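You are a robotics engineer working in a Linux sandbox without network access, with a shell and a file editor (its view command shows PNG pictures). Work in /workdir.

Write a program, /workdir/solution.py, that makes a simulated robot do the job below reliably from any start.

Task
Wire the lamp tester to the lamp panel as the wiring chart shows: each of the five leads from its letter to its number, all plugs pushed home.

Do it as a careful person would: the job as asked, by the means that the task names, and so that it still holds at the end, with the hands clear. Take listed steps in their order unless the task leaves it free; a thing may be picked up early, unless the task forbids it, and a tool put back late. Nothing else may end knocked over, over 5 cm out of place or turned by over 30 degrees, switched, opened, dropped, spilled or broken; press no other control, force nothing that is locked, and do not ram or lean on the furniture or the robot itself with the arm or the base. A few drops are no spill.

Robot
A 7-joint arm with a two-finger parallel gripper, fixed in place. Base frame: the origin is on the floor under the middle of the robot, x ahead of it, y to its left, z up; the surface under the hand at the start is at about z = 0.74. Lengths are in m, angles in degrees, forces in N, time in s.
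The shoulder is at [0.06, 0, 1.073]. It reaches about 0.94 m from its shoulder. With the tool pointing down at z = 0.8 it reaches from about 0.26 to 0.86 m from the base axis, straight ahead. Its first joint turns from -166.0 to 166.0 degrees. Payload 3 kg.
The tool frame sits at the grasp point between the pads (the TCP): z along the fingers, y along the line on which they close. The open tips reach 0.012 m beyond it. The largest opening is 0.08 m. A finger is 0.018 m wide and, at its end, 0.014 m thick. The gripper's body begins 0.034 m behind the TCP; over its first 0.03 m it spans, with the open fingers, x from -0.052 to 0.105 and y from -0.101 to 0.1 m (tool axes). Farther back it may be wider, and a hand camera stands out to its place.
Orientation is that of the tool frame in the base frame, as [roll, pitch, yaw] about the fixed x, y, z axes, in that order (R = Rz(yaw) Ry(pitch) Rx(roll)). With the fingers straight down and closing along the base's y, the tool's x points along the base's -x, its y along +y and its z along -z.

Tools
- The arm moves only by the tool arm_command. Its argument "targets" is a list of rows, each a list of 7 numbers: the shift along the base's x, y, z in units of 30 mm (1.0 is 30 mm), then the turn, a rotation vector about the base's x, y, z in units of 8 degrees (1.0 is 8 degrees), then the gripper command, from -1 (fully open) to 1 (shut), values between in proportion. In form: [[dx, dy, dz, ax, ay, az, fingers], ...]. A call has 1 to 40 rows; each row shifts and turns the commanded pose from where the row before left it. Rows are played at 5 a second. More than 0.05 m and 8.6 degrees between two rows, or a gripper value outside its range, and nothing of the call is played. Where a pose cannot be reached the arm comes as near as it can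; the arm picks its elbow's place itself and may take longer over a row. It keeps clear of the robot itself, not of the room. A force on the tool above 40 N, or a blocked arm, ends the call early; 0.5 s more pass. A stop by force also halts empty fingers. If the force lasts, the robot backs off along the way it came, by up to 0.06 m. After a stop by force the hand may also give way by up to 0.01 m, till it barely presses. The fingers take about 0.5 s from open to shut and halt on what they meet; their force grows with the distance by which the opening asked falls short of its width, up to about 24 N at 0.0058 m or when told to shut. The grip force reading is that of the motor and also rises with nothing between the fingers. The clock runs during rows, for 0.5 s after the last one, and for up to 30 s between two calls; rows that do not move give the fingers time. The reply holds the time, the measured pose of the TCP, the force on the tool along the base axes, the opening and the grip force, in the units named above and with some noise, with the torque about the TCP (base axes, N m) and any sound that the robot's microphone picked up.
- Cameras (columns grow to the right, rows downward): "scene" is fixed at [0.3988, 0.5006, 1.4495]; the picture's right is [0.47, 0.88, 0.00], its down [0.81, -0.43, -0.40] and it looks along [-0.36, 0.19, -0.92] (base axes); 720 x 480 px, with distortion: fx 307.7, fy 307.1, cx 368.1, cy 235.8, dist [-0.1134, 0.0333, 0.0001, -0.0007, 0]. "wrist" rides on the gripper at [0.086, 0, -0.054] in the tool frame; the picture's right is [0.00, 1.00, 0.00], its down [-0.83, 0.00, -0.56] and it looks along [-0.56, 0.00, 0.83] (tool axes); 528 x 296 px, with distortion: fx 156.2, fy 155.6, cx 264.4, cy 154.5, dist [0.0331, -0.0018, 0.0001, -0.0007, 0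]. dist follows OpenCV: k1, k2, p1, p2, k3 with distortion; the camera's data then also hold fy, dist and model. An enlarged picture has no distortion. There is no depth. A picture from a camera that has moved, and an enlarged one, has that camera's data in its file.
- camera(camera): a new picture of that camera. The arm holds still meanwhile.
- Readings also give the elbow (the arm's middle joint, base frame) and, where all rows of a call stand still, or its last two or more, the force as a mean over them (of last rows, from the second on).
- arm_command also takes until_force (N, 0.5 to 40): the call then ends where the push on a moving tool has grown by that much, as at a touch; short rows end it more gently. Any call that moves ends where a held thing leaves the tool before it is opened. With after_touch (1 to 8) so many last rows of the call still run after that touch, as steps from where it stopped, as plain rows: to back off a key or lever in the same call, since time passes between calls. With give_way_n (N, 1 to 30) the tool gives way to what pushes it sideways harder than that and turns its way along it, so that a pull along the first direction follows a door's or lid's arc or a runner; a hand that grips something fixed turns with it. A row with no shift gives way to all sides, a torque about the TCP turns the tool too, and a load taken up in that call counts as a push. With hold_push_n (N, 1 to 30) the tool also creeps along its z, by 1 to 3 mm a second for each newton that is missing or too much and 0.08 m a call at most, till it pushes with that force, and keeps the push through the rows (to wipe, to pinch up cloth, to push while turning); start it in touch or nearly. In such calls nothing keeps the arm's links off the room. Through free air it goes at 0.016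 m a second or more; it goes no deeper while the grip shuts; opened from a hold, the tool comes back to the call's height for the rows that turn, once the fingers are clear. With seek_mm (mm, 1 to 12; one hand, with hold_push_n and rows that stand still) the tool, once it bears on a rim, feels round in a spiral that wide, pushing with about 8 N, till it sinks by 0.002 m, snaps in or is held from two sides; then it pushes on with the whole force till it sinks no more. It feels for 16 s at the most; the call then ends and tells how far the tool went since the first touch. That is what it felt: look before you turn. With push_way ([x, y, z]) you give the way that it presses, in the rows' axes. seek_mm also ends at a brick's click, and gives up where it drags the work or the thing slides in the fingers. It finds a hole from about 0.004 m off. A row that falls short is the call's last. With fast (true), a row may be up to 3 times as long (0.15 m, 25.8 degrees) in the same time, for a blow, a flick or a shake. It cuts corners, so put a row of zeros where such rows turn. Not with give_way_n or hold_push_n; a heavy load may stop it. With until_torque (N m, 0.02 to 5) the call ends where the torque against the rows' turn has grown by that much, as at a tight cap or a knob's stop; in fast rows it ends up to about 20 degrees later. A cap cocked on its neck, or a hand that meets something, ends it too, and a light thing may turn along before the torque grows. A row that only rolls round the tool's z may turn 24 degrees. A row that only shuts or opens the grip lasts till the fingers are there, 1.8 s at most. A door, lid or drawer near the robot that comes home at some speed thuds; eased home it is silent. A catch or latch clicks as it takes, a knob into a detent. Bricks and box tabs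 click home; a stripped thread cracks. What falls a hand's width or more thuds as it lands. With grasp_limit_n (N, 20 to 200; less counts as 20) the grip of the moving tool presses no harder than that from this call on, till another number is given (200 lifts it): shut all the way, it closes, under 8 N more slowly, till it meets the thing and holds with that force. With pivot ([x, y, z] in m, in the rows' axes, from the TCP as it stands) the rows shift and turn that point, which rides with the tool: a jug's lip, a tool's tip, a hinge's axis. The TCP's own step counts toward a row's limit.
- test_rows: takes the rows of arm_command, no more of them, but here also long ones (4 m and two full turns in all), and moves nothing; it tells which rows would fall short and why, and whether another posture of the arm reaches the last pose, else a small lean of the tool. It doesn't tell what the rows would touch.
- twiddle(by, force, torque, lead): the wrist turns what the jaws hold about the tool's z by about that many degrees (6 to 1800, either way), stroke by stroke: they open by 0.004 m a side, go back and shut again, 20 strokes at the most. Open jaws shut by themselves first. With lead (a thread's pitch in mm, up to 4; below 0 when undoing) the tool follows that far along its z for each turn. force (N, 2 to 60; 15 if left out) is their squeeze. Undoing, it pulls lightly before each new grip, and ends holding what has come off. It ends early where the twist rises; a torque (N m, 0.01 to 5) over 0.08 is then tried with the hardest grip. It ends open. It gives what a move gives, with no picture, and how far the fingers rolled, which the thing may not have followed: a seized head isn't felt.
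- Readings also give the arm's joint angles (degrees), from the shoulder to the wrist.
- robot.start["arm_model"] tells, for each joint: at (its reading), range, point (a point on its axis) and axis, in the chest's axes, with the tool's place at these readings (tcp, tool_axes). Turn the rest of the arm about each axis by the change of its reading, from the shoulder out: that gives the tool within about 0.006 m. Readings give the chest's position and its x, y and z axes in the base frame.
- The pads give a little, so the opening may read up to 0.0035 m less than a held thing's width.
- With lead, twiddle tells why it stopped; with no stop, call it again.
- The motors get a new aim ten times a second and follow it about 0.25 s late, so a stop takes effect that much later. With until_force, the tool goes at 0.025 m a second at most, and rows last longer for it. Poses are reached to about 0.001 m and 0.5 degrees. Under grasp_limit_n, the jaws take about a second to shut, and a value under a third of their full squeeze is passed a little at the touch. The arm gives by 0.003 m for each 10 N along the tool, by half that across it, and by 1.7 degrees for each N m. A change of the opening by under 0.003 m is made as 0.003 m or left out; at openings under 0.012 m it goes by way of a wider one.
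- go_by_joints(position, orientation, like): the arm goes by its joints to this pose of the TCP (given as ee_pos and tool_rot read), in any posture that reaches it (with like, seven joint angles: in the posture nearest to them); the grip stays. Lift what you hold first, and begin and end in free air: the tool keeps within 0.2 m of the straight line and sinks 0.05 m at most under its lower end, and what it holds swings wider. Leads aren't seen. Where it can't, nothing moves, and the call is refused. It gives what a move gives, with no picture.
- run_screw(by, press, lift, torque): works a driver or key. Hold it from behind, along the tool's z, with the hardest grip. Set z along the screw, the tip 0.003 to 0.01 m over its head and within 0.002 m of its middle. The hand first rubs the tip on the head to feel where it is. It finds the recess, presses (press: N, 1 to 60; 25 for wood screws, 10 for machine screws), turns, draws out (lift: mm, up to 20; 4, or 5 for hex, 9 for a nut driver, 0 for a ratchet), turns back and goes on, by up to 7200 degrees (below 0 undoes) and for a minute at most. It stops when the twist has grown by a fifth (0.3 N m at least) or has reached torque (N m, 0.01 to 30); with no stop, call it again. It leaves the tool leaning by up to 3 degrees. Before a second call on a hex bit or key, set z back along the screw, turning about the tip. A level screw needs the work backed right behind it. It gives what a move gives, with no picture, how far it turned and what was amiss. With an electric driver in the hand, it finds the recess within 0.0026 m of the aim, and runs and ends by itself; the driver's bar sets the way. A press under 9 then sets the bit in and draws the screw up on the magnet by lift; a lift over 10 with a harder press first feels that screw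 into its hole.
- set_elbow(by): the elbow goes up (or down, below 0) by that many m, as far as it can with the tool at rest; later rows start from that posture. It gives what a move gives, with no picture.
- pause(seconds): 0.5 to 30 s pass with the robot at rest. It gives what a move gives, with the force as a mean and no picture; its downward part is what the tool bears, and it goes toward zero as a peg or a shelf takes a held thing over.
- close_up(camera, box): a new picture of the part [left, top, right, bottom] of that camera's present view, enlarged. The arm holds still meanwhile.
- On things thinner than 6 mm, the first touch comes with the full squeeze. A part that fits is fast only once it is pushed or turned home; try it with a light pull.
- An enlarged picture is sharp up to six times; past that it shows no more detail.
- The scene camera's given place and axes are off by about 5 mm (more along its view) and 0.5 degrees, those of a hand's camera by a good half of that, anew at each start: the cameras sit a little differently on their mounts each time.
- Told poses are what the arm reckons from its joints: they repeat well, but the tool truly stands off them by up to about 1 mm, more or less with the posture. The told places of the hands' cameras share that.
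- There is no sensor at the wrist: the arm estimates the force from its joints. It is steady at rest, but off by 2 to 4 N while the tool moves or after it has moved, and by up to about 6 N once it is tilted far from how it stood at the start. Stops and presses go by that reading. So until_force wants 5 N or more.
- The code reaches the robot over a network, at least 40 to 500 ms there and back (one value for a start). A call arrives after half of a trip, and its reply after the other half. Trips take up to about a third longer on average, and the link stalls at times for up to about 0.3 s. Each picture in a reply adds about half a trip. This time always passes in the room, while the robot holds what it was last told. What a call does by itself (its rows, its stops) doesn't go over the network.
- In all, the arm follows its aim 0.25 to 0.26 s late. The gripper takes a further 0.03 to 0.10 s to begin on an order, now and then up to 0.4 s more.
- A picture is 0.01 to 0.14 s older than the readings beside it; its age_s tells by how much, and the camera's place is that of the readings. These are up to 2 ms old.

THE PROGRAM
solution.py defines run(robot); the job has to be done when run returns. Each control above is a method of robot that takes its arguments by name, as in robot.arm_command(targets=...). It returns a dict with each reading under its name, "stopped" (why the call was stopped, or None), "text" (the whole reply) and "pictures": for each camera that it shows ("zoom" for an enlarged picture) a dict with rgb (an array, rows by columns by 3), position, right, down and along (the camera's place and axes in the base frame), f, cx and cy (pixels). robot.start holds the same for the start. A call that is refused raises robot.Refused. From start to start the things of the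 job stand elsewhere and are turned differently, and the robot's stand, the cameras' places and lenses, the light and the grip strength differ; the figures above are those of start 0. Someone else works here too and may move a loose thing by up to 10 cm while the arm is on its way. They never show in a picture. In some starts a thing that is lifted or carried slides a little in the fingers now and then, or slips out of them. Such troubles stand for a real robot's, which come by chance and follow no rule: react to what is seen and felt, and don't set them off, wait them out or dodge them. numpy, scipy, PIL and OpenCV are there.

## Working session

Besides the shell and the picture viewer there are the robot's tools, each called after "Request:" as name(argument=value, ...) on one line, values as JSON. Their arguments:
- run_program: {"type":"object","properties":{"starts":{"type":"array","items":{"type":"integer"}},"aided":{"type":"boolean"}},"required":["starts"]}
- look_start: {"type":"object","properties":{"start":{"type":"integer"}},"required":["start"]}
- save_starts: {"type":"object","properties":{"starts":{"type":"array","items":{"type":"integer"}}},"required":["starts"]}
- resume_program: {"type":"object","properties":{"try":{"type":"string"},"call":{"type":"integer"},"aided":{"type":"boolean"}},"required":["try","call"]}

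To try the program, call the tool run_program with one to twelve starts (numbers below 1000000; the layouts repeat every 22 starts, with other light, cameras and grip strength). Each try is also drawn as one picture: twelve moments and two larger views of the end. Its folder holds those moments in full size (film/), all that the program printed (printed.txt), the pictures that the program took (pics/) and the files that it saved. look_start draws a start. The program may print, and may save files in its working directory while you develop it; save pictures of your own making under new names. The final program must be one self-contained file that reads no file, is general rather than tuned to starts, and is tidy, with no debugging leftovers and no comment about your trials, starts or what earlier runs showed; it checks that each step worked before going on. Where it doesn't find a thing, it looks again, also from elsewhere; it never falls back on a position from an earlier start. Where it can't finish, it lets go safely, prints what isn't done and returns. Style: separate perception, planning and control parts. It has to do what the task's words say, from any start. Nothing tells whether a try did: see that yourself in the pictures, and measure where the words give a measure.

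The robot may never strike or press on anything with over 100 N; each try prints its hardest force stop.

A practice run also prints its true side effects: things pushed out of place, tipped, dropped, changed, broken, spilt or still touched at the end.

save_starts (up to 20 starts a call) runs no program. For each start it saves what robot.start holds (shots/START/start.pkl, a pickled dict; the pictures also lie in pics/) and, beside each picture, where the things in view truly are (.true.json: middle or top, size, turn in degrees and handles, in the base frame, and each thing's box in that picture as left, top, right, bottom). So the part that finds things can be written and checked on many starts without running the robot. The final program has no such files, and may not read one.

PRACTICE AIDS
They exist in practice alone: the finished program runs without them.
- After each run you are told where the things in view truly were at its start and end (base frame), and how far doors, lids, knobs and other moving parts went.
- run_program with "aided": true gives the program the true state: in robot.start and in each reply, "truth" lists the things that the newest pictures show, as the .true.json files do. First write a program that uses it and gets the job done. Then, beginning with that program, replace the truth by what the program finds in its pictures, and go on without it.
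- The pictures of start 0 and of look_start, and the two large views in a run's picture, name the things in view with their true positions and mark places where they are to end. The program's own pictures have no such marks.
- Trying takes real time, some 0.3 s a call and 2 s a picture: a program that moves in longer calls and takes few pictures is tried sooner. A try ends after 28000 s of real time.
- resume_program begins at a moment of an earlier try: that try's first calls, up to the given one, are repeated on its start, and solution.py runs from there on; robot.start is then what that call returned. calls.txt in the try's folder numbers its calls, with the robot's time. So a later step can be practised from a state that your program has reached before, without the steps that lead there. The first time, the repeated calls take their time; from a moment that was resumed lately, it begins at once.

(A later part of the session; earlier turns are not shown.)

View /workdir/v/a.png

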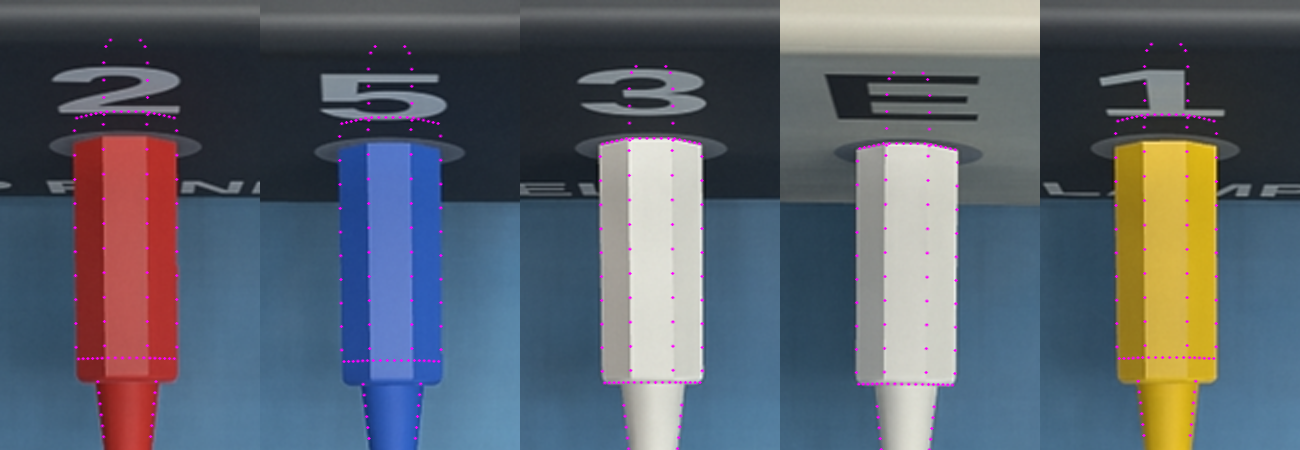

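```bash
cd /workdir; ls; wc -l src/*.py; cat mk.sh; cat hook.py; cat src/00_head.py
```

```text
base.py
cam.py
dbg_tail.py
dev.py
ed.py
hook.py
lib.py
mk.sh
mont.py
pics
runs
shots
sol_keep.py
solution.py
src
start0
t1.py
t10.py
t11.py
t2.py
t3.py
t4.py
t5.py
t6.py
t7.py
t8.py
t9.py
v
viz.py
  164 src/00_head.py
   98 src/10_view.py
  144 src/20_boxes.py
    8 src/30_chart.py
  178 src/40_leads.py
  121 src/45_plugs.py
  268 src/50_plan.py
  140 src/60_arm.py
  298 src/70_work.py
 1419 total
cat src/*.py > lib.py
cat lib.py hook.py > solution.py


# ---------------- development logging ----------------
import pickle as _pk, time as _time, builtins as _b
np.set_printoptions(suppress=True,precision=1,linewidth=200)
_D={'gauge':[],'maps':[],'misc':[]}; _S={}
def _log(*a):
    arm=_S.get('arm'); n=_S.get('n',0)
    with open('log.txt','a') as f: _b.print(f"[{n} {arm.reply['clock'] if arm else 0:.0f}s]",*a,file=f)
def print(*a):
    _log('PRINT',*a); _b.print(*a)
def _wrap(owner,name,after=None,before=None):
    f=owner[name] if isinstance(owner,dict) else getattr(owner,name)
    def g(*a,**k):
        if before: before(*a,**k)
        r=f(*a,**k)
        if after: after(r,*a,**k)
        return r
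    if isinstance(owner,dict): owner[name]=g
    else: setattr(owner,name,g)
class _R:
    def __init__(s,r): s._r=r
    def __getattr__(s,k):
        v=getattr(s._r,k)
        if k in('start','Refused'): return v
        def g(**kw):
            _S['n']=_S.get('n',0)+1; r=v(**kw)
            if r.get('truth'): _S['truth']=r['truth']
            if k=='arm_command' and (r['stopped'] or r.get('heard') or 'out of reach' in r['text']):
                _log('   cmd',{a:b for a,b in kw.items() if a!='targets'},'stop:',(r['stopped'] or '')[:70],'heard:',r.get('heard'),'REACH' if 'out of reach' in r['text'] else '','F',r['ft_force'],'w',r['width'])
            return r
        return g
def _sd(p):
    r=_S['room']; return f"({r.right(p)*1000+113:.0f},{r.out(p)*1000:.0f})"
def _pl(p): return f"{p.colour}{_sd(p.centre)}h{wrap(p.heading-135):.0f}s{p.score:.2f}"
def _true(colour,centre):
    T=[t for t in _S.get('truth',[]) if t['name']==colour+' plug']
    return min(T,key=lambda t:np.linalg.norm(t['centre']-centre)) if T else None
def _gr(g): return f"{'CORD' if g.on_cord else 'body'} cost {g.cost:.2f} skew {wrap(g.pose.heading-g.plug.heading):.0f} tilt {g.pose.tilt:.0f} off {(g.pose.position-g.plug.centre)@level(g.plug.heading)*1000:.1f} tips {(g.pose.position[2]-pad_drop(g.pose.tilt)-_S['room'].bench)*1000:.1f}"
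def _map(m,plugs,tag):
    im=np.clip(m.rgb,0,255).astype(np.uint8).copy()
    for p in plugs:
        c=m.sheet.cells(p.at(np.array([-.014,.014,.024,.014,-.014]),np.array([-.006,-.006,0,.006,.006])))
        cv2.polylines(im,[np.round(c*16).astype(np.int32)],True,(255,0,255),1,cv2.LINE_AA,4)
    cv2.imwrite(f"{tag}{_S['n']:03d}.png",im[:,:,::-1])
_wrap(Arm,'__init__',lambda r,s,*a:_S.update(arm=s))
_wrap(Room,'__init__',lambda r,s,*a:(_S.update(room=s),_D.update(boxes=[(b.centre,b.heading) for b in s.boxes],mount=_S['arm'].mount),_log('boxes',[(b.centre*1000,round(b.heading,2)) for b in s.boxes],_S['arm'].mount*1000)))
_wrap(globals(),'read_chart',lambda r,v,l:(_D['misc'].append(('chart',v.picture)),_log('chart',r)))
_wrap(globals(),'socket_labels',lambda r,v,b:_D['misc'].append(('front',v.picture)))
_wrap(BenchMap,'__init__',lambda r,s,v,sh,room,*a:_D['maps'].append((_S['n'],v.picture,(v.hand[0].origin,v.hand[0].axes,v.hand[1]),(sh.middle,sh.right,sh.up,sh.half,sh.cell),[k.filled for k in room.sockets],s.hue,_S.get('truth'))))
def _job(r,room,bench,*a):
    P=[p for c in COLOURS for p in bench.plugs(c)]; _map(bench,P,'s')
    _log('SURVEY',' '.join(map(_pl,P)))
    if r: _log('JOB',_pl(r.plug),r.socket.name,round(r.cost,2))
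_wrap(globals(),'choose_job',_job)
def _close(r,s,plug,*a):
    _map(r[0],[r[1]],'c'); t=_true(plug.colour,r[1].centre)
    _log(' close',_pl(r[1]),t and (Frame.level(r[1].centre,r[1].heading).local(t['centre'])*1000,round((t['yaw']-r[1].heading)%180-90),t['tilt']))
_wrap(Wiring,'close_look',_close)
_wrap(Wiring,'first_in_reach',lambda r,*a:_log(' grasp',r and _gr(r)))
_wrap(Wiring,'take',lambda r,s,g:_log(' took w',s.arm.width,'off',(s.arm.position-g.pose.position)*1000,'F',s.arm.force))
_wrap(Wiring,'move_plug',before=lambda s,g,p:_log(' MOVE to',_sd(p.position),round(p.heading-g.pose.heading)))
def _fit(r,s,spans):
    pl=s.moved(r[0]); c=s.colour(pl); t=_true(c,pl.origin)
    _D['gauge'].append((_S['n'],s.view.picture,s.expected.origin,s.expected.axes,spans,r,t))
    _log(' gauge',r[0]*[1e3,1e3,1e3,1,1],round(r[1],2),c,'truth',t and (s.expected.local(t['centre'])*1000,round((t['yaw']-135)%180-90),t['tilt']))
_wrap(PlugGauge,'fit',_fit)
def _push(r,s,sock,held):
    _log(' push',r,'lean',s.arm.pose.lean,'plug-home',sock.plug().local(s.arm.frame.at(held.origin))*1000,'w',s.arm.width,'F',s.arm.force)
_wrap(Wiring,'push_in',_push)
_run=run
def run(robot):
    t=_time.time()
    try: _run(_R(robot))
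    finally:
        _pk.dump(_D,open('D.pkl','wb')); _log('END real',round(_time.time()-t))
        if 'room' in _S: _b.print('filled',sum(k.filled for k in _S['room'].sockets),'calls',_S['n'],'real',round(_time.time()-t))
"""Wire the lamp tester to the lamp panel as the wiring chart shows.

The file has four parts: the shapes of the things, perception, planning and control.
Lengths are in metres and angles in degrees, in the base frame unless told otherwise.
"""
from collections import Counter
from dataclasses import dataclass, replace
from functools import cache
from itertools import islice

import cv2
import numpy as np
from scipy import ndimage
from scipy.optimize import least_squares, linear_sum_assignment
from scipy.spatial.transform import Rotation

# ======================================================================================
# Shapes of the things
# ======================================================================================

UP = np.array([0.0, 0.0, 1.0])
BENCH_Z = 0.74

BOX_LENGTH, BOX_DEPTH, BOX_HEIGHT = 0.204, 0.078, 0.086
SOCKET_PITCH, SOCKET_HEIGHT, RING_RADIUS = 0.038, 0.040, 0.009
SOCKET_OFFSETS = SOCKET_PITCH * np.arange(-2, 3)
LAMP_WIDTH, LAMP_LENGTH, LAMP_HEIGHT = 0.013, 0.060, 0.088

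PLUG_RADIUS, BODY_HALF = 0.006, 0.014
PIN_RADIUS, PIN_END, BOOT_END = 0.0026, 0.024, -0.024
CORD_RADIUS = 0.0018
COLOURS = ("red", "yellow", "green", "blue", "white")

CAMERA_PLACE = np.array([0.086, 0.0, -0.054])


def level(heading):
    """The horizontal unit vector with that heading."""
    return np.array([np.cos(np.radians(heading)), np.sin(np.radians(heading)), 0.0])


def heading_of(vector):
    return float(np.degrees(np.arctan2(vector[1], vector[0])))


def wrap(angle):
    return (angle + 180.0) % 360.0 - 180.0


def block_corners(low, high):
    return np.array([[x, y, z] for x in (low[0], high[0]) for y in (low[1], high[1])
                     for z in (low[2], high[2])])


def finger_blocks(opening):
    """Each finger's pad and link, as the low and high corners of blocks in the tool frame."""
    blocks = []
    for side in (-1.0, 1.0):
        for wide, inner, outer, back, front in ((0.009, 0.0, 0.0145, -0.007, 0.012),
                                                (0.0105, 0.008, 0.021, -0.016, -0.007),
                                                (0.0105, 0.008, 0.026, -0.034, -0.016)):
            span = sorted([side * (opening / 2 + inner), side * (opening / 2 + outer)])
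            blocks.append((np.array([-wide, span[0], back]), np.array([wide, span[1], front])))
    return blocks


@dataclass(frozen=True)
class Frame:
    """The place of a thing and its axes, as columns. A plug's are its pin, its left and its up."""
    origin: np.ndarray
    axes: np.ndarray

    @classmethod
    def level(cls, origin, heading):
        return cls(origin, np.column_stack([level(heading), level(heading + 90.0), UP]))

    def at(self, local):
        return self.origin + np.asarray(local) @ self.axes.T

    def local(self, points):
        return (np.asarray(points) - self.origin) @ self.axes

    def carrying(self, inner):
        """A frame that is given within this one, as seen from the room."""
        return Frame(self.at(inner.origin), self.axes @ inner.axes)

    def holding(self, outer):
        """A frame of the room, as seen from within this one."""
        return Frame(self.local(outer.origin), self.axes.T @ outer.axes)


@dataclass(frozen=True)
class Pose:
    """A pose of the TCP, the camera towards the heading.

    The fingers point down, tipped forward by tilt; the wrist then leans to the left by lean.
    The heading is not wrapped, so that it also tells which way round the wrist is turned.
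    """
    position: np.ndarray
    heading: float
    tilt: float = 0.0
    lean: float = 0.0

    @property
    def axes(self):
        angles = [self.heading, 180.0 - self.lean, self.tilt]
        return Rotation.from_euler("ZXY", angles, degrees=True).as_matrix()

    @property
    def frame(self):
        return Frame(self.position, self.axes)

    def shifted(self, shift):
        return replace(self, position=self.position + shift)

    def towards(self, other, share):
        return Pose(*(mine + share * (theirs - mine) for mine, theirs in (
            (self.position, other.position), (self.heading, other.heading),
            (self.tilt, other.tilt), (self.lean, other.lean))))

    def placing(self, local, point):
        """The same orientation, with that point of the tool at this point of the room."""
        return replace(self, position=point - self.axes @ local)


@dataclass
class Box:
    """A box with five sockets: the middle socket, and the heading that leads into it."""
    centre: np.ndarray
    heading: float

    @property
    def inward(self):
        return level(self.heading)

    @property
    def right(self):
        return level(self.heading - 90.0)

    def socket(self, index):
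        return self.centre + SOCKET_OFFSETS[index] * self.right


@dataclass(eq=False)
class Socket:
    """A socket, the colour of the lead that belongs in it, and whether a plug sits in it."""
    name: str
    mouth: Frame
    colour: str
    filled: bool = False

    @property
    def heading(self):
        return heading_of(self.mouth.axes[:, 0])

    def plug(self, gap=0.0, roll=0.0):
        """Where a plug is that stands that far short of home."""
        axes = self.mouth.axes @ Rotation.from_euler("x", -roll, degrees=True).as_matrix()
        return Frame(self.mouth.at([-BODY_HALF - gap, 0.0, 0.0]), axes)


class Trouble(Exception):
    """A step did not work."""
```

```bash
cd /workdir; cat src/10_view.py src/20_boxes.py src/30_chart.py
```

```text
# ======================================================================================
# Perception
# ======================================================================================

def camera_frame(picture, mount=None):
    """The camera's place and axes; mount is its shift and turn from what the picture tells."""
    told = Frame(np.asarray(picture["position"], float),
                 np.column_stack([picture["right"], picture["down"], picture["along"]]))
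    return told if mount is None else told.carrying(Frame(mount[:3], Rotation.from_rotvec(mount[3:]).as_matrix()))


class View:
    """A picture with its camera; hand is the tool's frame and the fingers' opening at the time."""

    def __init__(self, picture, mount=None, hand=None):
        self.picture, self.hand = picture, hand
        self.rgb = np.asarray(picture["rgb"], np.float32)
        self.focal = np.array([picture["f"], picture.get("fy", picture["f"])], float)
        self.middle = np.array([picture["cx"], picture["cy"]], float)
        self.dist = np.asarray(picture.get("dist", np.zeros(5)), float)
        self.camera = camera_frame(picture, mount)
        self.position = self.camera.origin

    def pixels(self, points):
        local = self.camera.local(points)
        flat = local[..., :2] / np.maximum(local[..., 2:], 1e-4)
        square = (flat ** 2).sum(-1, keepdims=True)
        bent = flat * (1.0 + self.dist[0] * square + self.dist[1] * square ** 2)
        return np.where(square < 5.0, bent * self.focal + self.middle, -1e3)

    def sample(self, points):
        """The colours at a two-dimensional array of points, and which of them are in view."""
        pixels = self.pixels(points).astype(np.float32)
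        size = np.array(self.rgb.shape[1::-1]) - 1
        seen = ((pixels >= 0) & (pixels <= size)).all(-1)
        colours = cv2.remap(self.rgb, pixels, None, cv2.INTER_LINEAR,
                            borderMode=cv2.BORDER_REPLICATE)
        return colours, seen

    def behind_hand(self, points):
        """Which of a two-dimensional array of points the fingers hide."""
        tool, opening = self.hand
        mask = np.zeros(self.rgb.shape[:2], np.uint8)
        for low, high in finger_blocks(opening):
            outline = self.pixels(tool.at(block_corners(low - 0.002, high + 0.002)))
            cv2.fillConvexPoly(mask, cv2.convexHull(outline.astype(np.int32)), 1)
        return cv2.remap(mask, self.pixels(points).astype(np.float32), None, cv2.INTER_NEAREST) > 0


class Sheet:
    """A grid of cells on a plane, laid out like a picture round a middle point."""

    def __init__(self, middle, right, up, width, height, cell):
        self.middle, self.right, self.up, self.cell = np.asarray(middle), right, up, cell
        self.half = np.round([width / cell / 2, height / cell / 2]).astype(int)
        self.shape = (2 * self.half[1] + 1, 2 * self.half[0] + 1)

    @classmethod
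    def flat(cls, middle, heading, width, height, cell):
        return cls(middle, level(heading - 90.0), level(heading), width, height, cell)

    def points(self, cells=None):
        if cells is None:
            cells = np.stack(np.meshgrid(np.arange(self.shape[1]), np.arange(self.shape[0])), -1)
        offset = (np.asarray(cells, float) - self.half) * self.cell
        return self.middle + offset[..., :1] * self.right - offset[..., 1:] * self.up

    def cells(self, points):
        offset = np.asarray(points) - self.middle
        return np.stack([offset @ self.right, -offset @ self.up], -1) / self.cell + self.half


def ramp(value, low, high):
    """Rises from 0 at low to 1 at high."""
    return np.clip((value - low) / (high - low), 0.0, 1.0)


def hue_logs(rgb):
    """Red and blue against green, as logarithms: these change little in a shadow."""
    logs = np.log(rgb + 6.0)
    return logs[..., 0] - logs[..., 1], logs[..., 2] - logs[..., 1]


def turned_pattern(pattern, heading, reach, cell):
    """A filter for a flat sheet, from a pattern over (ahead, aside) turned from the sheet's up."""
    steps = np.arange(-round(reach / cell), round(reach / cell) + 1) * cell
    right, up = np.meshgrid(steps, -steps)
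    turn = np.radians(heading)
    ahead = up * np.cos(turn) - right * np.sin(turn)
    aside = right * np.cos(turn) + up * np.sin(turn)
    return pattern(ahead, aside).astype(np.float32)


def contrast(inside, outside):
    """Filter weights that give the mean over one region less the mean over another."""
    return inside / inside.sum() - outside / outside.sum()


# ---- the two boxes --------------------------------------------------------------------

def lamp_pattern(ahead, aside):
    off_lamp = np.abs(aside[..., None] - SOCKET_OFFSETS).min(-1)
    lamps = (off_lamp < LAMP_WIDTH / 2) & (np.abs(ahead) < LAMP_LENGTH / 2)
    top = (np.abs(aside) < BOX_LENGTH / 2 + 0.01) & (np.abs(ahead) < BOX_DEPTH / 2 + 0.01)
    return contrast(lamps, top & ~lamps)


def find_panel(view):
    """The lamp panel, by the five orange lamps on its top, or None. It faces the robot."""
    sheet = Sheet.flat([0.2, 0.0, BENCH_Z + LAMP_HEIGHT], 90.0, 1.6, 2.0, 0.004)
    rgb, seen = view.sample(sheet.points())
    red, blue = hue_logs(rgb)
    orange = (ramp(red, 0.2, 0.45) * ramp(-blue, 0.1, 0.35) * ramp(rgb[..., 0], 70, 130) * seen)
    best = (0.0, None, None)
    for turn in range(0, 180, 3):
        match = cv2.filter2D(orange.astype(np.float32), -1,
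                             turned_pattern(lamp_pattern, turn, 0.125, sheet.cell))
        _, score, _, cell = cv2.minMaxLoc(match)
        if score > best[0]:
            best = (score, cell, 90.0 + turn)
    score, cell, heading = best
    if score < 0.4:
        return None, score
    top = sheet.points(cell)
    if level(heading) @ top < 0:
        heading += 180.0
    centre = top - level(heading) * BOX_DEPTH / 2 - UP * (LAMP_HEIGHT - SOCKET_HEIGHT)
    return Box(centre, wrap(heading)), score


def display_pattern(ahead, aside):
    glass = (np.abs(aside) < 0.039) & (np.abs(ahead) < 0.014)
    frame = (np.abs(aside) < 0.043) & (np.abs(ahead) < 0.018)
    top = (np.abs(aside) < BOX_LENGTH / 2) & (np.abs(ahead) < BOX_DEPTH / 2)
    return np.where(top, np.where(glass, 0.7, np.where(frame, 0.15, 1.0)), 0.4)


def find_tester(view, panel):
    """The lamp tester, by its pale top with a framed display, near the panel; or None."""
    middle = panel.centre + UP * (BOX_HEIGHT - SOCKET_HEIGHT) + panel.inward * BOX_DEPTH / 2
    sheet = Sheet.flat(middle, panel.heading, 0.9, 0.4, 0.002)
    rgb, _ = view.sample(sheet.points())
    pale = rgb[..., :2].min(-1)
    best = (0.0, None, None)
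    for turn in range(-20, 21, 2):
        pattern = turned_pattern(display_pattern, turn, 0.108, sheet.cell)[26:-26]
        _, score, _, cell = cv2.minMaxLoc(cv2.matchTemplate(pale, pattern, cv2.TM_CCOEFF_NORMED))
        if score > best[0]:
            best = (score, np.add(cell, np.array(pattern.shape[::-1]) // 2), panel.heading + turn)
    score, cell, heading = best
    if score < 0.5:
        return None, score
    centre = sheet.points(cell) - level(heading) * BOX_DEPTH / 2 - UP * (BOX_HEIGHT - SOCKET_HEIGHT)
    return Box(centre, heading), score


def ring_rim(rgb, guess, radius):
    """The middle of a socket's ring, from its rim in a square-on picture; None if unclear."""
    angles = np.linspace(0.0, 2.0 * np.pi, 60, endpoint=False)
    spokes = np.column_stack([np.cos(angles), np.sin(angles)])
    radii = radius * np.linspace(0.62, 1.4, 48)
    middle = np.asarray(guess, float)
    for _ in range(3):
        cells = middle + spokes[:, None] * radii[:, None]
        rings = cv2.remap(rgb, cells.astype(np.float32), None, cv2.INTER_LINEAR)
        change = np.median(rings[:, -10:], (0, 1)) - np.median(rings[:, :10], (0, 1))
        if np.linalg.norm(change) < 8.0:
            return None
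        slope = ndimage.gaussian_filter1d(rings @ change, 2.0, axis=1, order=1)
        weight = np.maximum(slope - 0.5 * slope.max(1, keepdims=True), 0.0) + 1e-9
        rim = weight @ radii / weight.sum(1)
        shape = np.column_stack([spokes, np.ones(len(angles)), np.cos(2 * angles), np.sin(2 * angles)])
        fit = least_squares(lambda terms: shape @ terms - rim, [0, 0, radius, 0, 0],
                            loss="soft_l1", f_scale=0.01 * radius)
        middle = middle + fit.x[:2]
    round_enough = np.median(np.abs(fit.fun)) < 0.03 * radius and abs(fit.x[2] / radius - 1) < 0.15
    return middle if round_enough else None


def find_sockets(view, box):
    """The pixels of the box's sockets, by their index, in a view of its front."""
    sheet = Sheet(box.centre, box.right, UP, 0.26, 0.07, 0.0004)
    rgb, seen = view.sample(sheet.points())
    radius = RING_RADIUS / sheet.cell
    smooth = cv2.GaussianBlur(rgb[..., 0], (0, 0), 1.5)
    steps = np.arange(-35, 36)
    distance = np.hypot(*np.meshgrid(steps, steps)) / radius
    ring = contrast((distance > 0.55) & (distance < 0.95), (distance > 1.05) & (distance < 1.45))
    disc = np.abs(cv2.filter2D(np.log(smooth + 20.0), -1, ring.astype(np.float32))) * seen
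    slack = ndimage.maximum_filter(disc, 11)
    shifts = np.round(SOCKET_OFFSETS / sheet.cell).astype(int)
    row = ndimage.uniform_filter(sum(np.roll(slack, -shift, axis=1) for shift in shifts), 5)
    row[:, np.abs(np.arange(sheet.shape[1]) - sheet.half[0]) > 0.018 / sheet.cell] = 0.0
    row[np.abs(np.arange(sheet.shape[0]) - sheet.half[1]) > 0.018 / sheet.cell] = 0.0
    best = {}
    for _ in range(3):
        column, line = cv2.minMaxLoc(row)[3]
        if row[line, column] <= 0.0 or len(best) >= 4:
            break
        row[line - 15:line + 16] = 0.0
        found = {}
        for index, shift in enumerate(shifts):
            corner = np.array([column + shift - 10, line - 10])
            guess = corner + cv2.minMaxLoc(disc[corner[1]:corner[1] + 21, corner[0]:corner[0] + 21])[3]
            if seen[guess[1] - 30:guess[1] + 31, guess[0] - 30:guess[0] + 31].all():
                middle = ring_rim(rgb, guess, radius)
                if middle is not None:
                    found[index] = view.pixels(sheet.points(middle))
        best = max(best, found, key=len)
    return best


def adjust(sightings, boxes):
    """Fits the hand camera's mount and the boxes to the sockets seen from several poses.

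    A sighting is (picture, number of the box, {index of the socket: pixel}). Each picture
    may be off by a small shift of its own, as the told poses are. Also gives the misfit,
    which is below 1 where the sightings agree.
    """
    start = np.concatenate([np.zeros(6)] + [[*box.centre, box.heading] for box in boxes]
                           + [np.zeros(3 * len(sightings))])
    spread = np.array([0.003] * 3 + [0.006] * 3 + [0.03, 0.03, 0.03, 5.0] * 2 + [0.0003] * 3 * len(sightings))

    def unpack(terms):
        return terms[:6], [Box(terms[6 + 4 * n:9 + 4 * n], terms[9 + 4 * n]) for n in range(2)]

    def misses(terms):
        mount, trials = unpack(terms)
        heights = [box.centre[2] - BENCH_Z - SOCKET_HEIGHT for box in trials]
        parts = [(terms - start) / spread, [(heights[0] - heights[1]) / 0.0005, heights[0] / 0.002]]
        for (picture, number, pixels), shift in zip(sightings, terms[14:].reshape(-1, 3)):
            local = camera_frame(picture, mount).local([trials[number].socket(i) - shift for i in pixels])
            seen = (np.array(list(pixels.values())) - [picture["cx"], picture["cy"]]) / picture["f"]
            parts.append(((local[:, :2] / local[:, 2:] - seen) / 0.0008).ravel())
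        return np.concatenate(parts)

    rough = least_squares(misses, start, x_scale=spread)
    fit = least_squares(misses, rough.x, x_scale=spread, loss="soft_l1", f_scale=2.0)
    return *unpack(fit.x), float(np.sqrt(np.mean(fit.fun ** 2)))


def socket_labels(view, box):
    return None


def read_chart(view, labels):
    return dict(red=(0, 1), yellow=(1, 0), green=(2, 3), blue=(3, 4), white=(4, 2))
```

```bash
cd /workdir; cat src/40_leads.py src/45_plugs.py
```

```text
# ---- the leads on the bench -----------------------------------------------------------

def mat_hue(rgb):
    """The hue of the blue mat, which tells the picture's colour cast."""
    red, blue = hue_logs(rgb)
    bluish = (red < -0.22) & (red > -0.8) & (blue > 0.08) & (blue < 0.42) & (rgb[..., 1] > 40)
    if bluish.sum() < 200:
        raise Trouble("the bench's mat is not in view")
    return np.array([np.median(red[bluish]), np.median(blue[bluish])])


def lead_shades(rgb, hue, spread):
    """How much each pixel looks like each lead, and like the mat, from 0 to 1."""
    red, blue = np.subtract(hue_logs(rgb), hue[:, None, None])
    mat = ramp(-np.abs(red), -0.2, -0.12) * ramp(-np.abs(blue), -0.14, -0.08)
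    weight = mat.astype(np.float32) + 1e-4
    around = (cv2.GaussianBlur(rgb * weight[..., None], (0, 0), spread)
              / cv2.GaussianBlur(weight, (0, 0), spread)[..., None])
    brighter = np.log((rgb + 6.0) / (around + 6.0))
    shades = {
        "red": ramp(red, 0.5, 0.8) * ramp(blue + 0.5 * red, -0.15, 0.05),
        "yellow": ramp(-blue, 0.35, 0.65) * ramp(red, 0.0, 0.15) * ramp(-blue - 0.5 * red, 0.1, 0.3),
        "green": ramp(-blue, 0.15, 0.45) * ramp(-red, -0.05, 0.1),
        "blue": ramp(blue, 0.07, 0.2) * ramp(-np.abs(red), -0.55, -0.4) * ramp(rgb[..., 2], 35, 55),
        "white": (ramp(brighter[..., 0], 0.25, 0.55) * ramp(brighter[..., 2], -0.2, -0.05)
                  * ramp(red, 0.1, 0.25) * ramp(-red, -0.7, -0.58) * ramp(blue, -0.48, -0.38)),
    }
    return {name: shade.astype(np.float32) for name, shade in shades.items()}, mat


@dataclass
class Plug:
    """A plug that lies on the bench: the middle of its body, and where its pin points."""
    colour: str
    centre: np.ndarray
    heading: float
    score: float = 0.0

    def at(self, ahead, left=0.0):
        return (self.centre + np.multiply.outer(ahead, level(self.heading))
                + np.multiply.outer(left, level(self.heading + 90.0)))


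def patch(ahead, aside):
    """Sample points (ahead, aside) over a range of each, in mm steps and on both sides."""
    along = np.arange(ahead[0], ahead[1] + 1e-6, 0.002)
    across = np.arange(aside[0], aside[1] + 1e-6, 0.001)
    return np.stack(np.meshgrid(along, np.concatenate([across, -across]))).reshape(2, -1)


PLUG_BODY = patch((-0.013, 0.013), (0.0005, 0.0055))
PLUG_FLANKS = np.hstack([patch((-0.013, 0.013), (0.007, 0.010)), patch((-0.023, -0.016), (0.0055, 0.0085))])
PLUG_NOSE = np.hstack([patch((0.0155, 0.0215), (0.0035, 0.0065)), patch((0.026, 0.032), (0.0005, 0.0015))])
PLUG_TAIL = np.hstack([patch((-0.023, -0.015), (0.0005, 0.0025)), patch((-0.036, -0.024), (0.0005, 0.0005))])


class BenchMap:
    """What lies on the bench in front of the boxes, seen from above in one view."""

    def __init__(self, view, sheet, room, hue=None):
        self.sheet = sheet
        self.points = points = sheet.points()
        rgb, self.seen = view.sample(points)
        self.seen &= ~view.behind_hand(points)
        for box in room.boxes:
            self.seen &= ~hidden(view.position, points, Frame.level(box.centre, box.heading),
                                 (-0.002, -BOX_LENGTH / 2 - 0.002, -0.1),
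                                 (1.0, BOX_LENGTH / 2 + 0.002, BOX_HEIGHT - SOCKET_HEIGHT))
        for socket in room.sockets:
            if socket.filled:
                self.seen &= ~hidden(view.position, points, socket.mouth,
                                     (-0.036, -0.008, -0.006), (0.0, 0.008, 0.006))
        self.hue = mat_hue(rgb[self.seen]) if hue is None else hue
        shades, mat = lead_shades(rgb, self.hue, 0.008 / sheet.cell)
        self.mat = (mat > 0.5) & self.seen
        self.top = self.bench_top()
        self.shades = {name: shade * self.seen for name, shade in shades.items()}
        self.shades["white"] *= self.top
        plain = np.max(list(self.shades.values()), axis=0) < 0.5
        self.foreign = self.opened(self.top & self.seen & ~self.mat & plain & (rgb.max(-1) > 50), 0.005)
        self.rgb = rgb

    def disc(self, width):
        return cv2.getStructuringElement(cv2.MORPH_ELLIPSE, (int(round(width / self.sheet.cell)) | 1,) * 2)

    def opened(self, mask, width):
        """The parts of a mask that are at least that wide."""
        return cv2.morphologyEx(mask.astype(np.uint8), cv2.MORPH_OPEN, self.disc(width)) > 0

    def stroke(self, points, width):
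        """The cells along a line of that width through the points."""
        mask = np.zeros(self.sheet.shape, np.uint8)
        cv2.polylines(mask, [np.round(self.sheet.cells(points)).astype(np.int32)], False, 1,
                      int(round(width / self.sheet.cell)))
        return mask > 0

    def bench_top(self):
        """The cells over the bench: the hull of the mat, a little inside its edges."""
        solid = self.opened(self.mat, 0.012).astype(np.uint8)
        top = np.zeros(self.sheet.shape, np.uint8)
        if solid.any():
            cv2.fillConvexPoly(top, cv2.convexHull(cv2.findNonZero(solid)), 1)
        return cv2.erode(top, self.disc(0.004)) > 0

    def read(self, layer, points, outside=0.0):
        cells = self.sheet.cells(points)
        return ndimage.map_coordinates(np.asarray(layer, np.float32), [cells[..., 1], cells[..., 0]],
                                       order=1, cval=outside)

    def others(self, colour):
        return np.max([shade for name, shade in self.shades.items() if name != colour], axis=0)

    def plugs(self, colour):
        """The plugs of that colour, best first."""
        own = self.shades[colour]
        covered = np.maximum(own, 0.55 * np.maximum(self.others(colour), ~self.seen))
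        solid = cv2.GaussianBlur(own, (0, 0), 0.0035 / self.sheet.cell)
        peaks = (solid > 0.55) & (solid == ndimage.maximum_filter(solid, int(0.012 / self.sheet.cell)))
        labels, count = ndimage.label(peaks)
        cells = ndimage.center_of_mass(peaks, labels, range(1, count + 1))
        found = [self.fit_plug(colour, own, covered, self.sheet.points(cell[::-1])) for cell in cells]
        plugs = []
        for plug in sorted(found, key=lambda plug: -plug.score):
            if plug.score > 0.6 and all(np.linalg.norm(plug.centre - p.centre) > 0.011 for p in plugs):
                plugs.append(plug)
        return plugs

    def fit_plug(self, colour, own, covered, near):
        def likeness(centres, headings):
            turn = np.radians(headings)[:, None]

            def mean(layer, part):
                x = centres[:, :1] + part[0] * np.cos(turn) - part[1] * np.sin(turn)
                y = centres[:, 1:2] + part[0] * np.sin(turn) + part[1] * np.cos(turn)
                return self.read(layer, np.stack([x, y, np.zeros_like(x)], -1)).mean(1)
            tail = mean(covered, PLUG_TAIL)
            return (mean(covered, PLUG_BODY) * (0.6 + 0.4 * tail)
                    - 0.7 * mean(own, PLUG_FLANKS) - 0.35 * mean(own, PLUG_NOSE))

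        def best(trials):
            scores = likeness(np.array([t[0] for t in trials]), np.array([t[1] for t in trials]))
            return Plug(colour, *trials[int(scores.argmax())], float(scores.max()))

        plug = best([(near + level(heading) * shift, heading) for heading in range(0, 360, 12)
                     for shift in np.arange(-0.012, 0.0121, 0.003)])
        for step in (1.0, 1.0, 0.5, 0.25):
            plug = best([(plug.at(0.002 * step * a, 0.001 * step * b), plug.heading + 4.0 * step * c)
                         for a in (0, -1, 1) for b in (0, -1, 1) for c in (0, -1, 1)])
        return plug

    def cord(self, colour, start, heading, length):
        """The line that a cord takes from a point on, in steps of 4 mm, as far as it shows."""
        own = cv2.GaussianBlur(self.shades[colour], (0, 0), 0.001 / self.sheet.cell)
        layer = np.maximum(own, 0.3 * np.maximum(self.others(colour), ~self.seen))
        bends = np.array([0.0, -4.0, 4.0, -9.0, 9.0, -16.0, 16.0])
        lines, headings, scores = start[None, None], np.array([heading], float), np.zeros(1)
        for _ in range(int(length / 0.004)):
            turned = (headings[:, None] + bends).ravel()
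            step = 0.004 * np.column_stack([np.cos(np.radians(turned)), np.sin(np.radians(turned)), 0 * turned])
            ends = np.repeat(lines[:, -1], len(bends), 0) + step
            gains = (scores[:, None] - (bends / 30.0) ** 2).ravel() + self.read(layer, ends)
            keep = np.argsort(-gains)[:60]
            lines = np.concatenate([lines[keep // len(bends)], ends[keep, None]], 1)
            headings, scores = turned[keep], gains[keep]
        shown = np.cumsum(self.read(own, lines[0]) - 0.3)
        return lines[0][:int(shown.argmax()) + 1]


def hidden(eye, points, frame, low, high):
    """Which points a block, given by its corners in a frame, hides from the eye or stands on."""
    start = frame.local(eye)
    way = frame.local(points) - start
    way = np.where(np.abs(way) < 1e-9, 1e-9, way)
    first, second = (low - start) / way, (high - start) / way
    enter, leave = np.minimum(first, second).max(-1), np.maximum(first, second).min(-1)
    return (enter < leave) & (enter < 1.0)


# ---- one plug from near by ------------------------------------------------------------

HUES = {"red": 0.0, "yellow": -82.0, "green": -150.0, "blue": 125.0}


def colour_of(rgb):
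    """The name of the lead's colour that these pixels are nearest to."""
    red, blue = hue_logs(np.median(np.reshape(rgb, (-1, 3)), axis=0))
    if np.hypot(red, blue) < 0.27:
        return "white"
    return min(HUES, key=lambda name: abs(wrap(heading_of([red, blue]) - HUES[name])))


def plug_edges(eye):
    """Points on the edges of a plug that show from the eye, and how each edge runs there."""
    ahead = np.array([1.0, 0.0, 0.0])
    angles = np.radians(22.5 + 45.0 * np.arange(9))
    corners = np.column_stack([0 * angles, np.cos(angles), np.sin(angles)]) * PLUG_RADIUS / np.cos(angles[0])
    towards = (corners[:-1] + corners[1:]) @ eye / (2 * PLUG_RADIUS)
    facing, end = towards > PLUG_RADIUS, ahead * BODY_HALF
    lines = []
    for n in range(8):
        if facing[n] or facing[n - 1]:
            lines.append((corners[n] - end, corners[n] + end, 10))
        if facing[n]:
            lines += [(corners[n] + way * end, corners[n + 1] + way * end, 6) for way in (-1, 1)]
        elif eye[0] > 2 * BODY_HALF and towards[n] > -0.9 * np.linalg.norm(eye[1:]):
            lines.append((corners[n] + end, corners[n + 1] + end, 4))
    flank = np.cross(ahead, eye) / np.linalg.norm(eye[1:])
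    for side in (-flank, flank):
        lines += [(PIN_RADIUS * side + end, PIN_RADIUS * side + (PIN_END - 0.002) * ahead, 4),
                  (PIN_RADIUS * side + (PIN_END - 0.0015) * ahead, 0.0015 * side + PIN_END * ahead, 2),
                  (0.0036 * side - (BODY_HALF + 0.002) * ahead, 0.0028 * side + BOOT_END * ahead, 6)]
    points = [a + np.outer((np.arange(count) + 0.5) / count, b - a) for a, b, count in lines]
    runs = [np.tile((b - a) / np.linalg.norm(b - a), (count, 1)) for a, b, count in lines]
    return np.vstack(points), np.vstack(runs)


class PlugGauge:
    """Fits the edges of a plug to an enlarged picture, from where the plug is expected.

    Five terms tell how the plug differs from that: its shift ahead, left and up, how far
    its pin is tipped up and how far it is turned to the left.
    """
    GRAIN = np.array([0.0006, 0.0005, 0.002, 4.0, 3.0])

    def __init__(self, view, expected):
        self.view, self.expected = view, expected
        eye = expected.local(view.position)
        points, runs = plug_edges(eye)
        in_tool = view.hand[0].local(expected.at(points))
        between_pads = (np.abs(points[:, 1]) > 0.005) & (np.abs(in_tool) < [0.011, 0.007, 0.02]).all(1)
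        self.points, runs = points[~between_pads], runs[~between_pads]
        tangents = view.pixels(expected.at(self.points + 0.001 * runs)) - view.pixels(expected.at(self.points))
        self.normals = tangents[:, ::-1] * [1.0, -1.0] / np.linalg.norm(tangents, axis=1, keepdims=True)
        self.pixel = np.linalg.norm(eye) / view.focal[0]
        self.tints = view.rgb @ np.float32([[0.17, 1.0, 0.0], [0.17, -1.0, -1.0], [0.17, 0.0, 1.0]])
        self.light = cv2.GaussianBlur(view.rgb.mean(-1), (0, 0), 0.001 / self.pixel) + 15.0

    @staticmethod
    def change(terms):
        return Frame(terms[:3], Rotation.from_euler("zy", [terms[4], -terms[3]], degrees=True).as_matrix())

    def moved(self, terms):
        return self.expected.carrying(self.change(terms))

    def pixels(self, trials):
        turns = Rotation.from_euler("zy", trials[:, [4, 3]] * [1.0, -1.0], degrees=True).as_matrix()
        return self.view.pixels(self.expected.at(self.points @ turns.transpose(0, 2, 1) + trials[:, None, :3]))

    def steps(self, pixels, blur):
        """How much the picture changes across the edges, at rows of pixels."""
        def read(layer, places):
            return cv2.remap(layer, places.astype(np.float32), None, cv2.INTER_CUBIC,
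                             borderMode=cv2.BORDER_REPLICATE)
        spread = max(blur / self.pixel, 1.0)
        smooth = cv2.GaussianBlur(self.tints, (0, 0), spread)
        change = read(smooth, pixels + spread * self.normals) - read(smooth, pixels - spread * self.normals)
        return np.linalg.norm(change, axis=-1)

    def strength(self, pixels, blur):
        """From 0 to 1 for each pixel, how clear the edge is there, in light or in shadow."""
        light = cv2.remap(self.light, pixels.astype(np.float32), None, cv2.INTER_LINEAR,
                          borderMode=cv2.BORDER_REPLICATE)
        steps = self.steps(pixels, blur)
        return steps / (steps + 0.15 * light)

    def refine(self, terms, spans):
        """Moves the plug's edges onto the nearest edges of the picture."""
        for reach in (0.0007, 0.0005, 0.0004):
            pixels = self.pixels(terms[None])[0]
            offsets = np.linspace(-1.0, 1.0, 21) * max(reach / self.pixel, 2.5)
            steps = self.steps(pixels + offsets[:, None, None] * self.normals, 0.0001)
            peaks = np.maximum(steps - 0.7 * steps.max(0), 0.0) + 1e-9
            edges = pixels + (offsets @ peaks / peaks.sum(0))[:, None] * self.normals
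            inside = (steps.argmax(0) > 0) & (steps.argmax(0) < len(offsets) - 1)
            weights = self.strength(edges[None], 0.0001)[0] * inside

            def misses(trial):
                across = ((self.pixels(trial[None])[0] - edges) * self.normals).sum(1)
                return np.concatenate([weights * across / 0.3, trial / spans])
            terms = least_squares(misses, terms, x_scale=spans, loss="soft_l1").x
        return terms, float(self.strength(self.pixels(terms[None]), 0.00015).mean())

    def fit(self, spans):
        """The five terms, each sought within its span, and how well they fit."""
        spans = np.maximum(spans, 0.02 * self.GRAIN)
        counts = (spans // self.GRAIN).astype(int)
        trials = np.reshape(np.meshgrid(*[np.arange(-count, count + 1) for count in counts]), (5, -1)).T * self.GRAIN
        trials = trials[np.argsort(-self.strength(self.pixels(trials), 0.0003).mean(1))]
        fits = []
        while len(trials) and len(fits) < 4:
            fits.append(self.refine(trials[0], spans))
            trials = trials[(np.abs(trials - trials[0]) > self.GRAIN * [1.1, 9.0, 1.1, 1.1, 9.0]).any(1)]
        return max(fits, key=lambda fit: fit[1] - 0.01 * ((fit[0] / spans) ** 2).sum())

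    def colour(self, plug):
        along, across = np.meshgrid(np.linspace(0.002, 0.012, 8), np.linspace(-0.004, 0.004, 7))
        return colour_of(self.view.sample(plug.at(np.stack([along, across, 0 * along + 0.005], -1)))[0])
```

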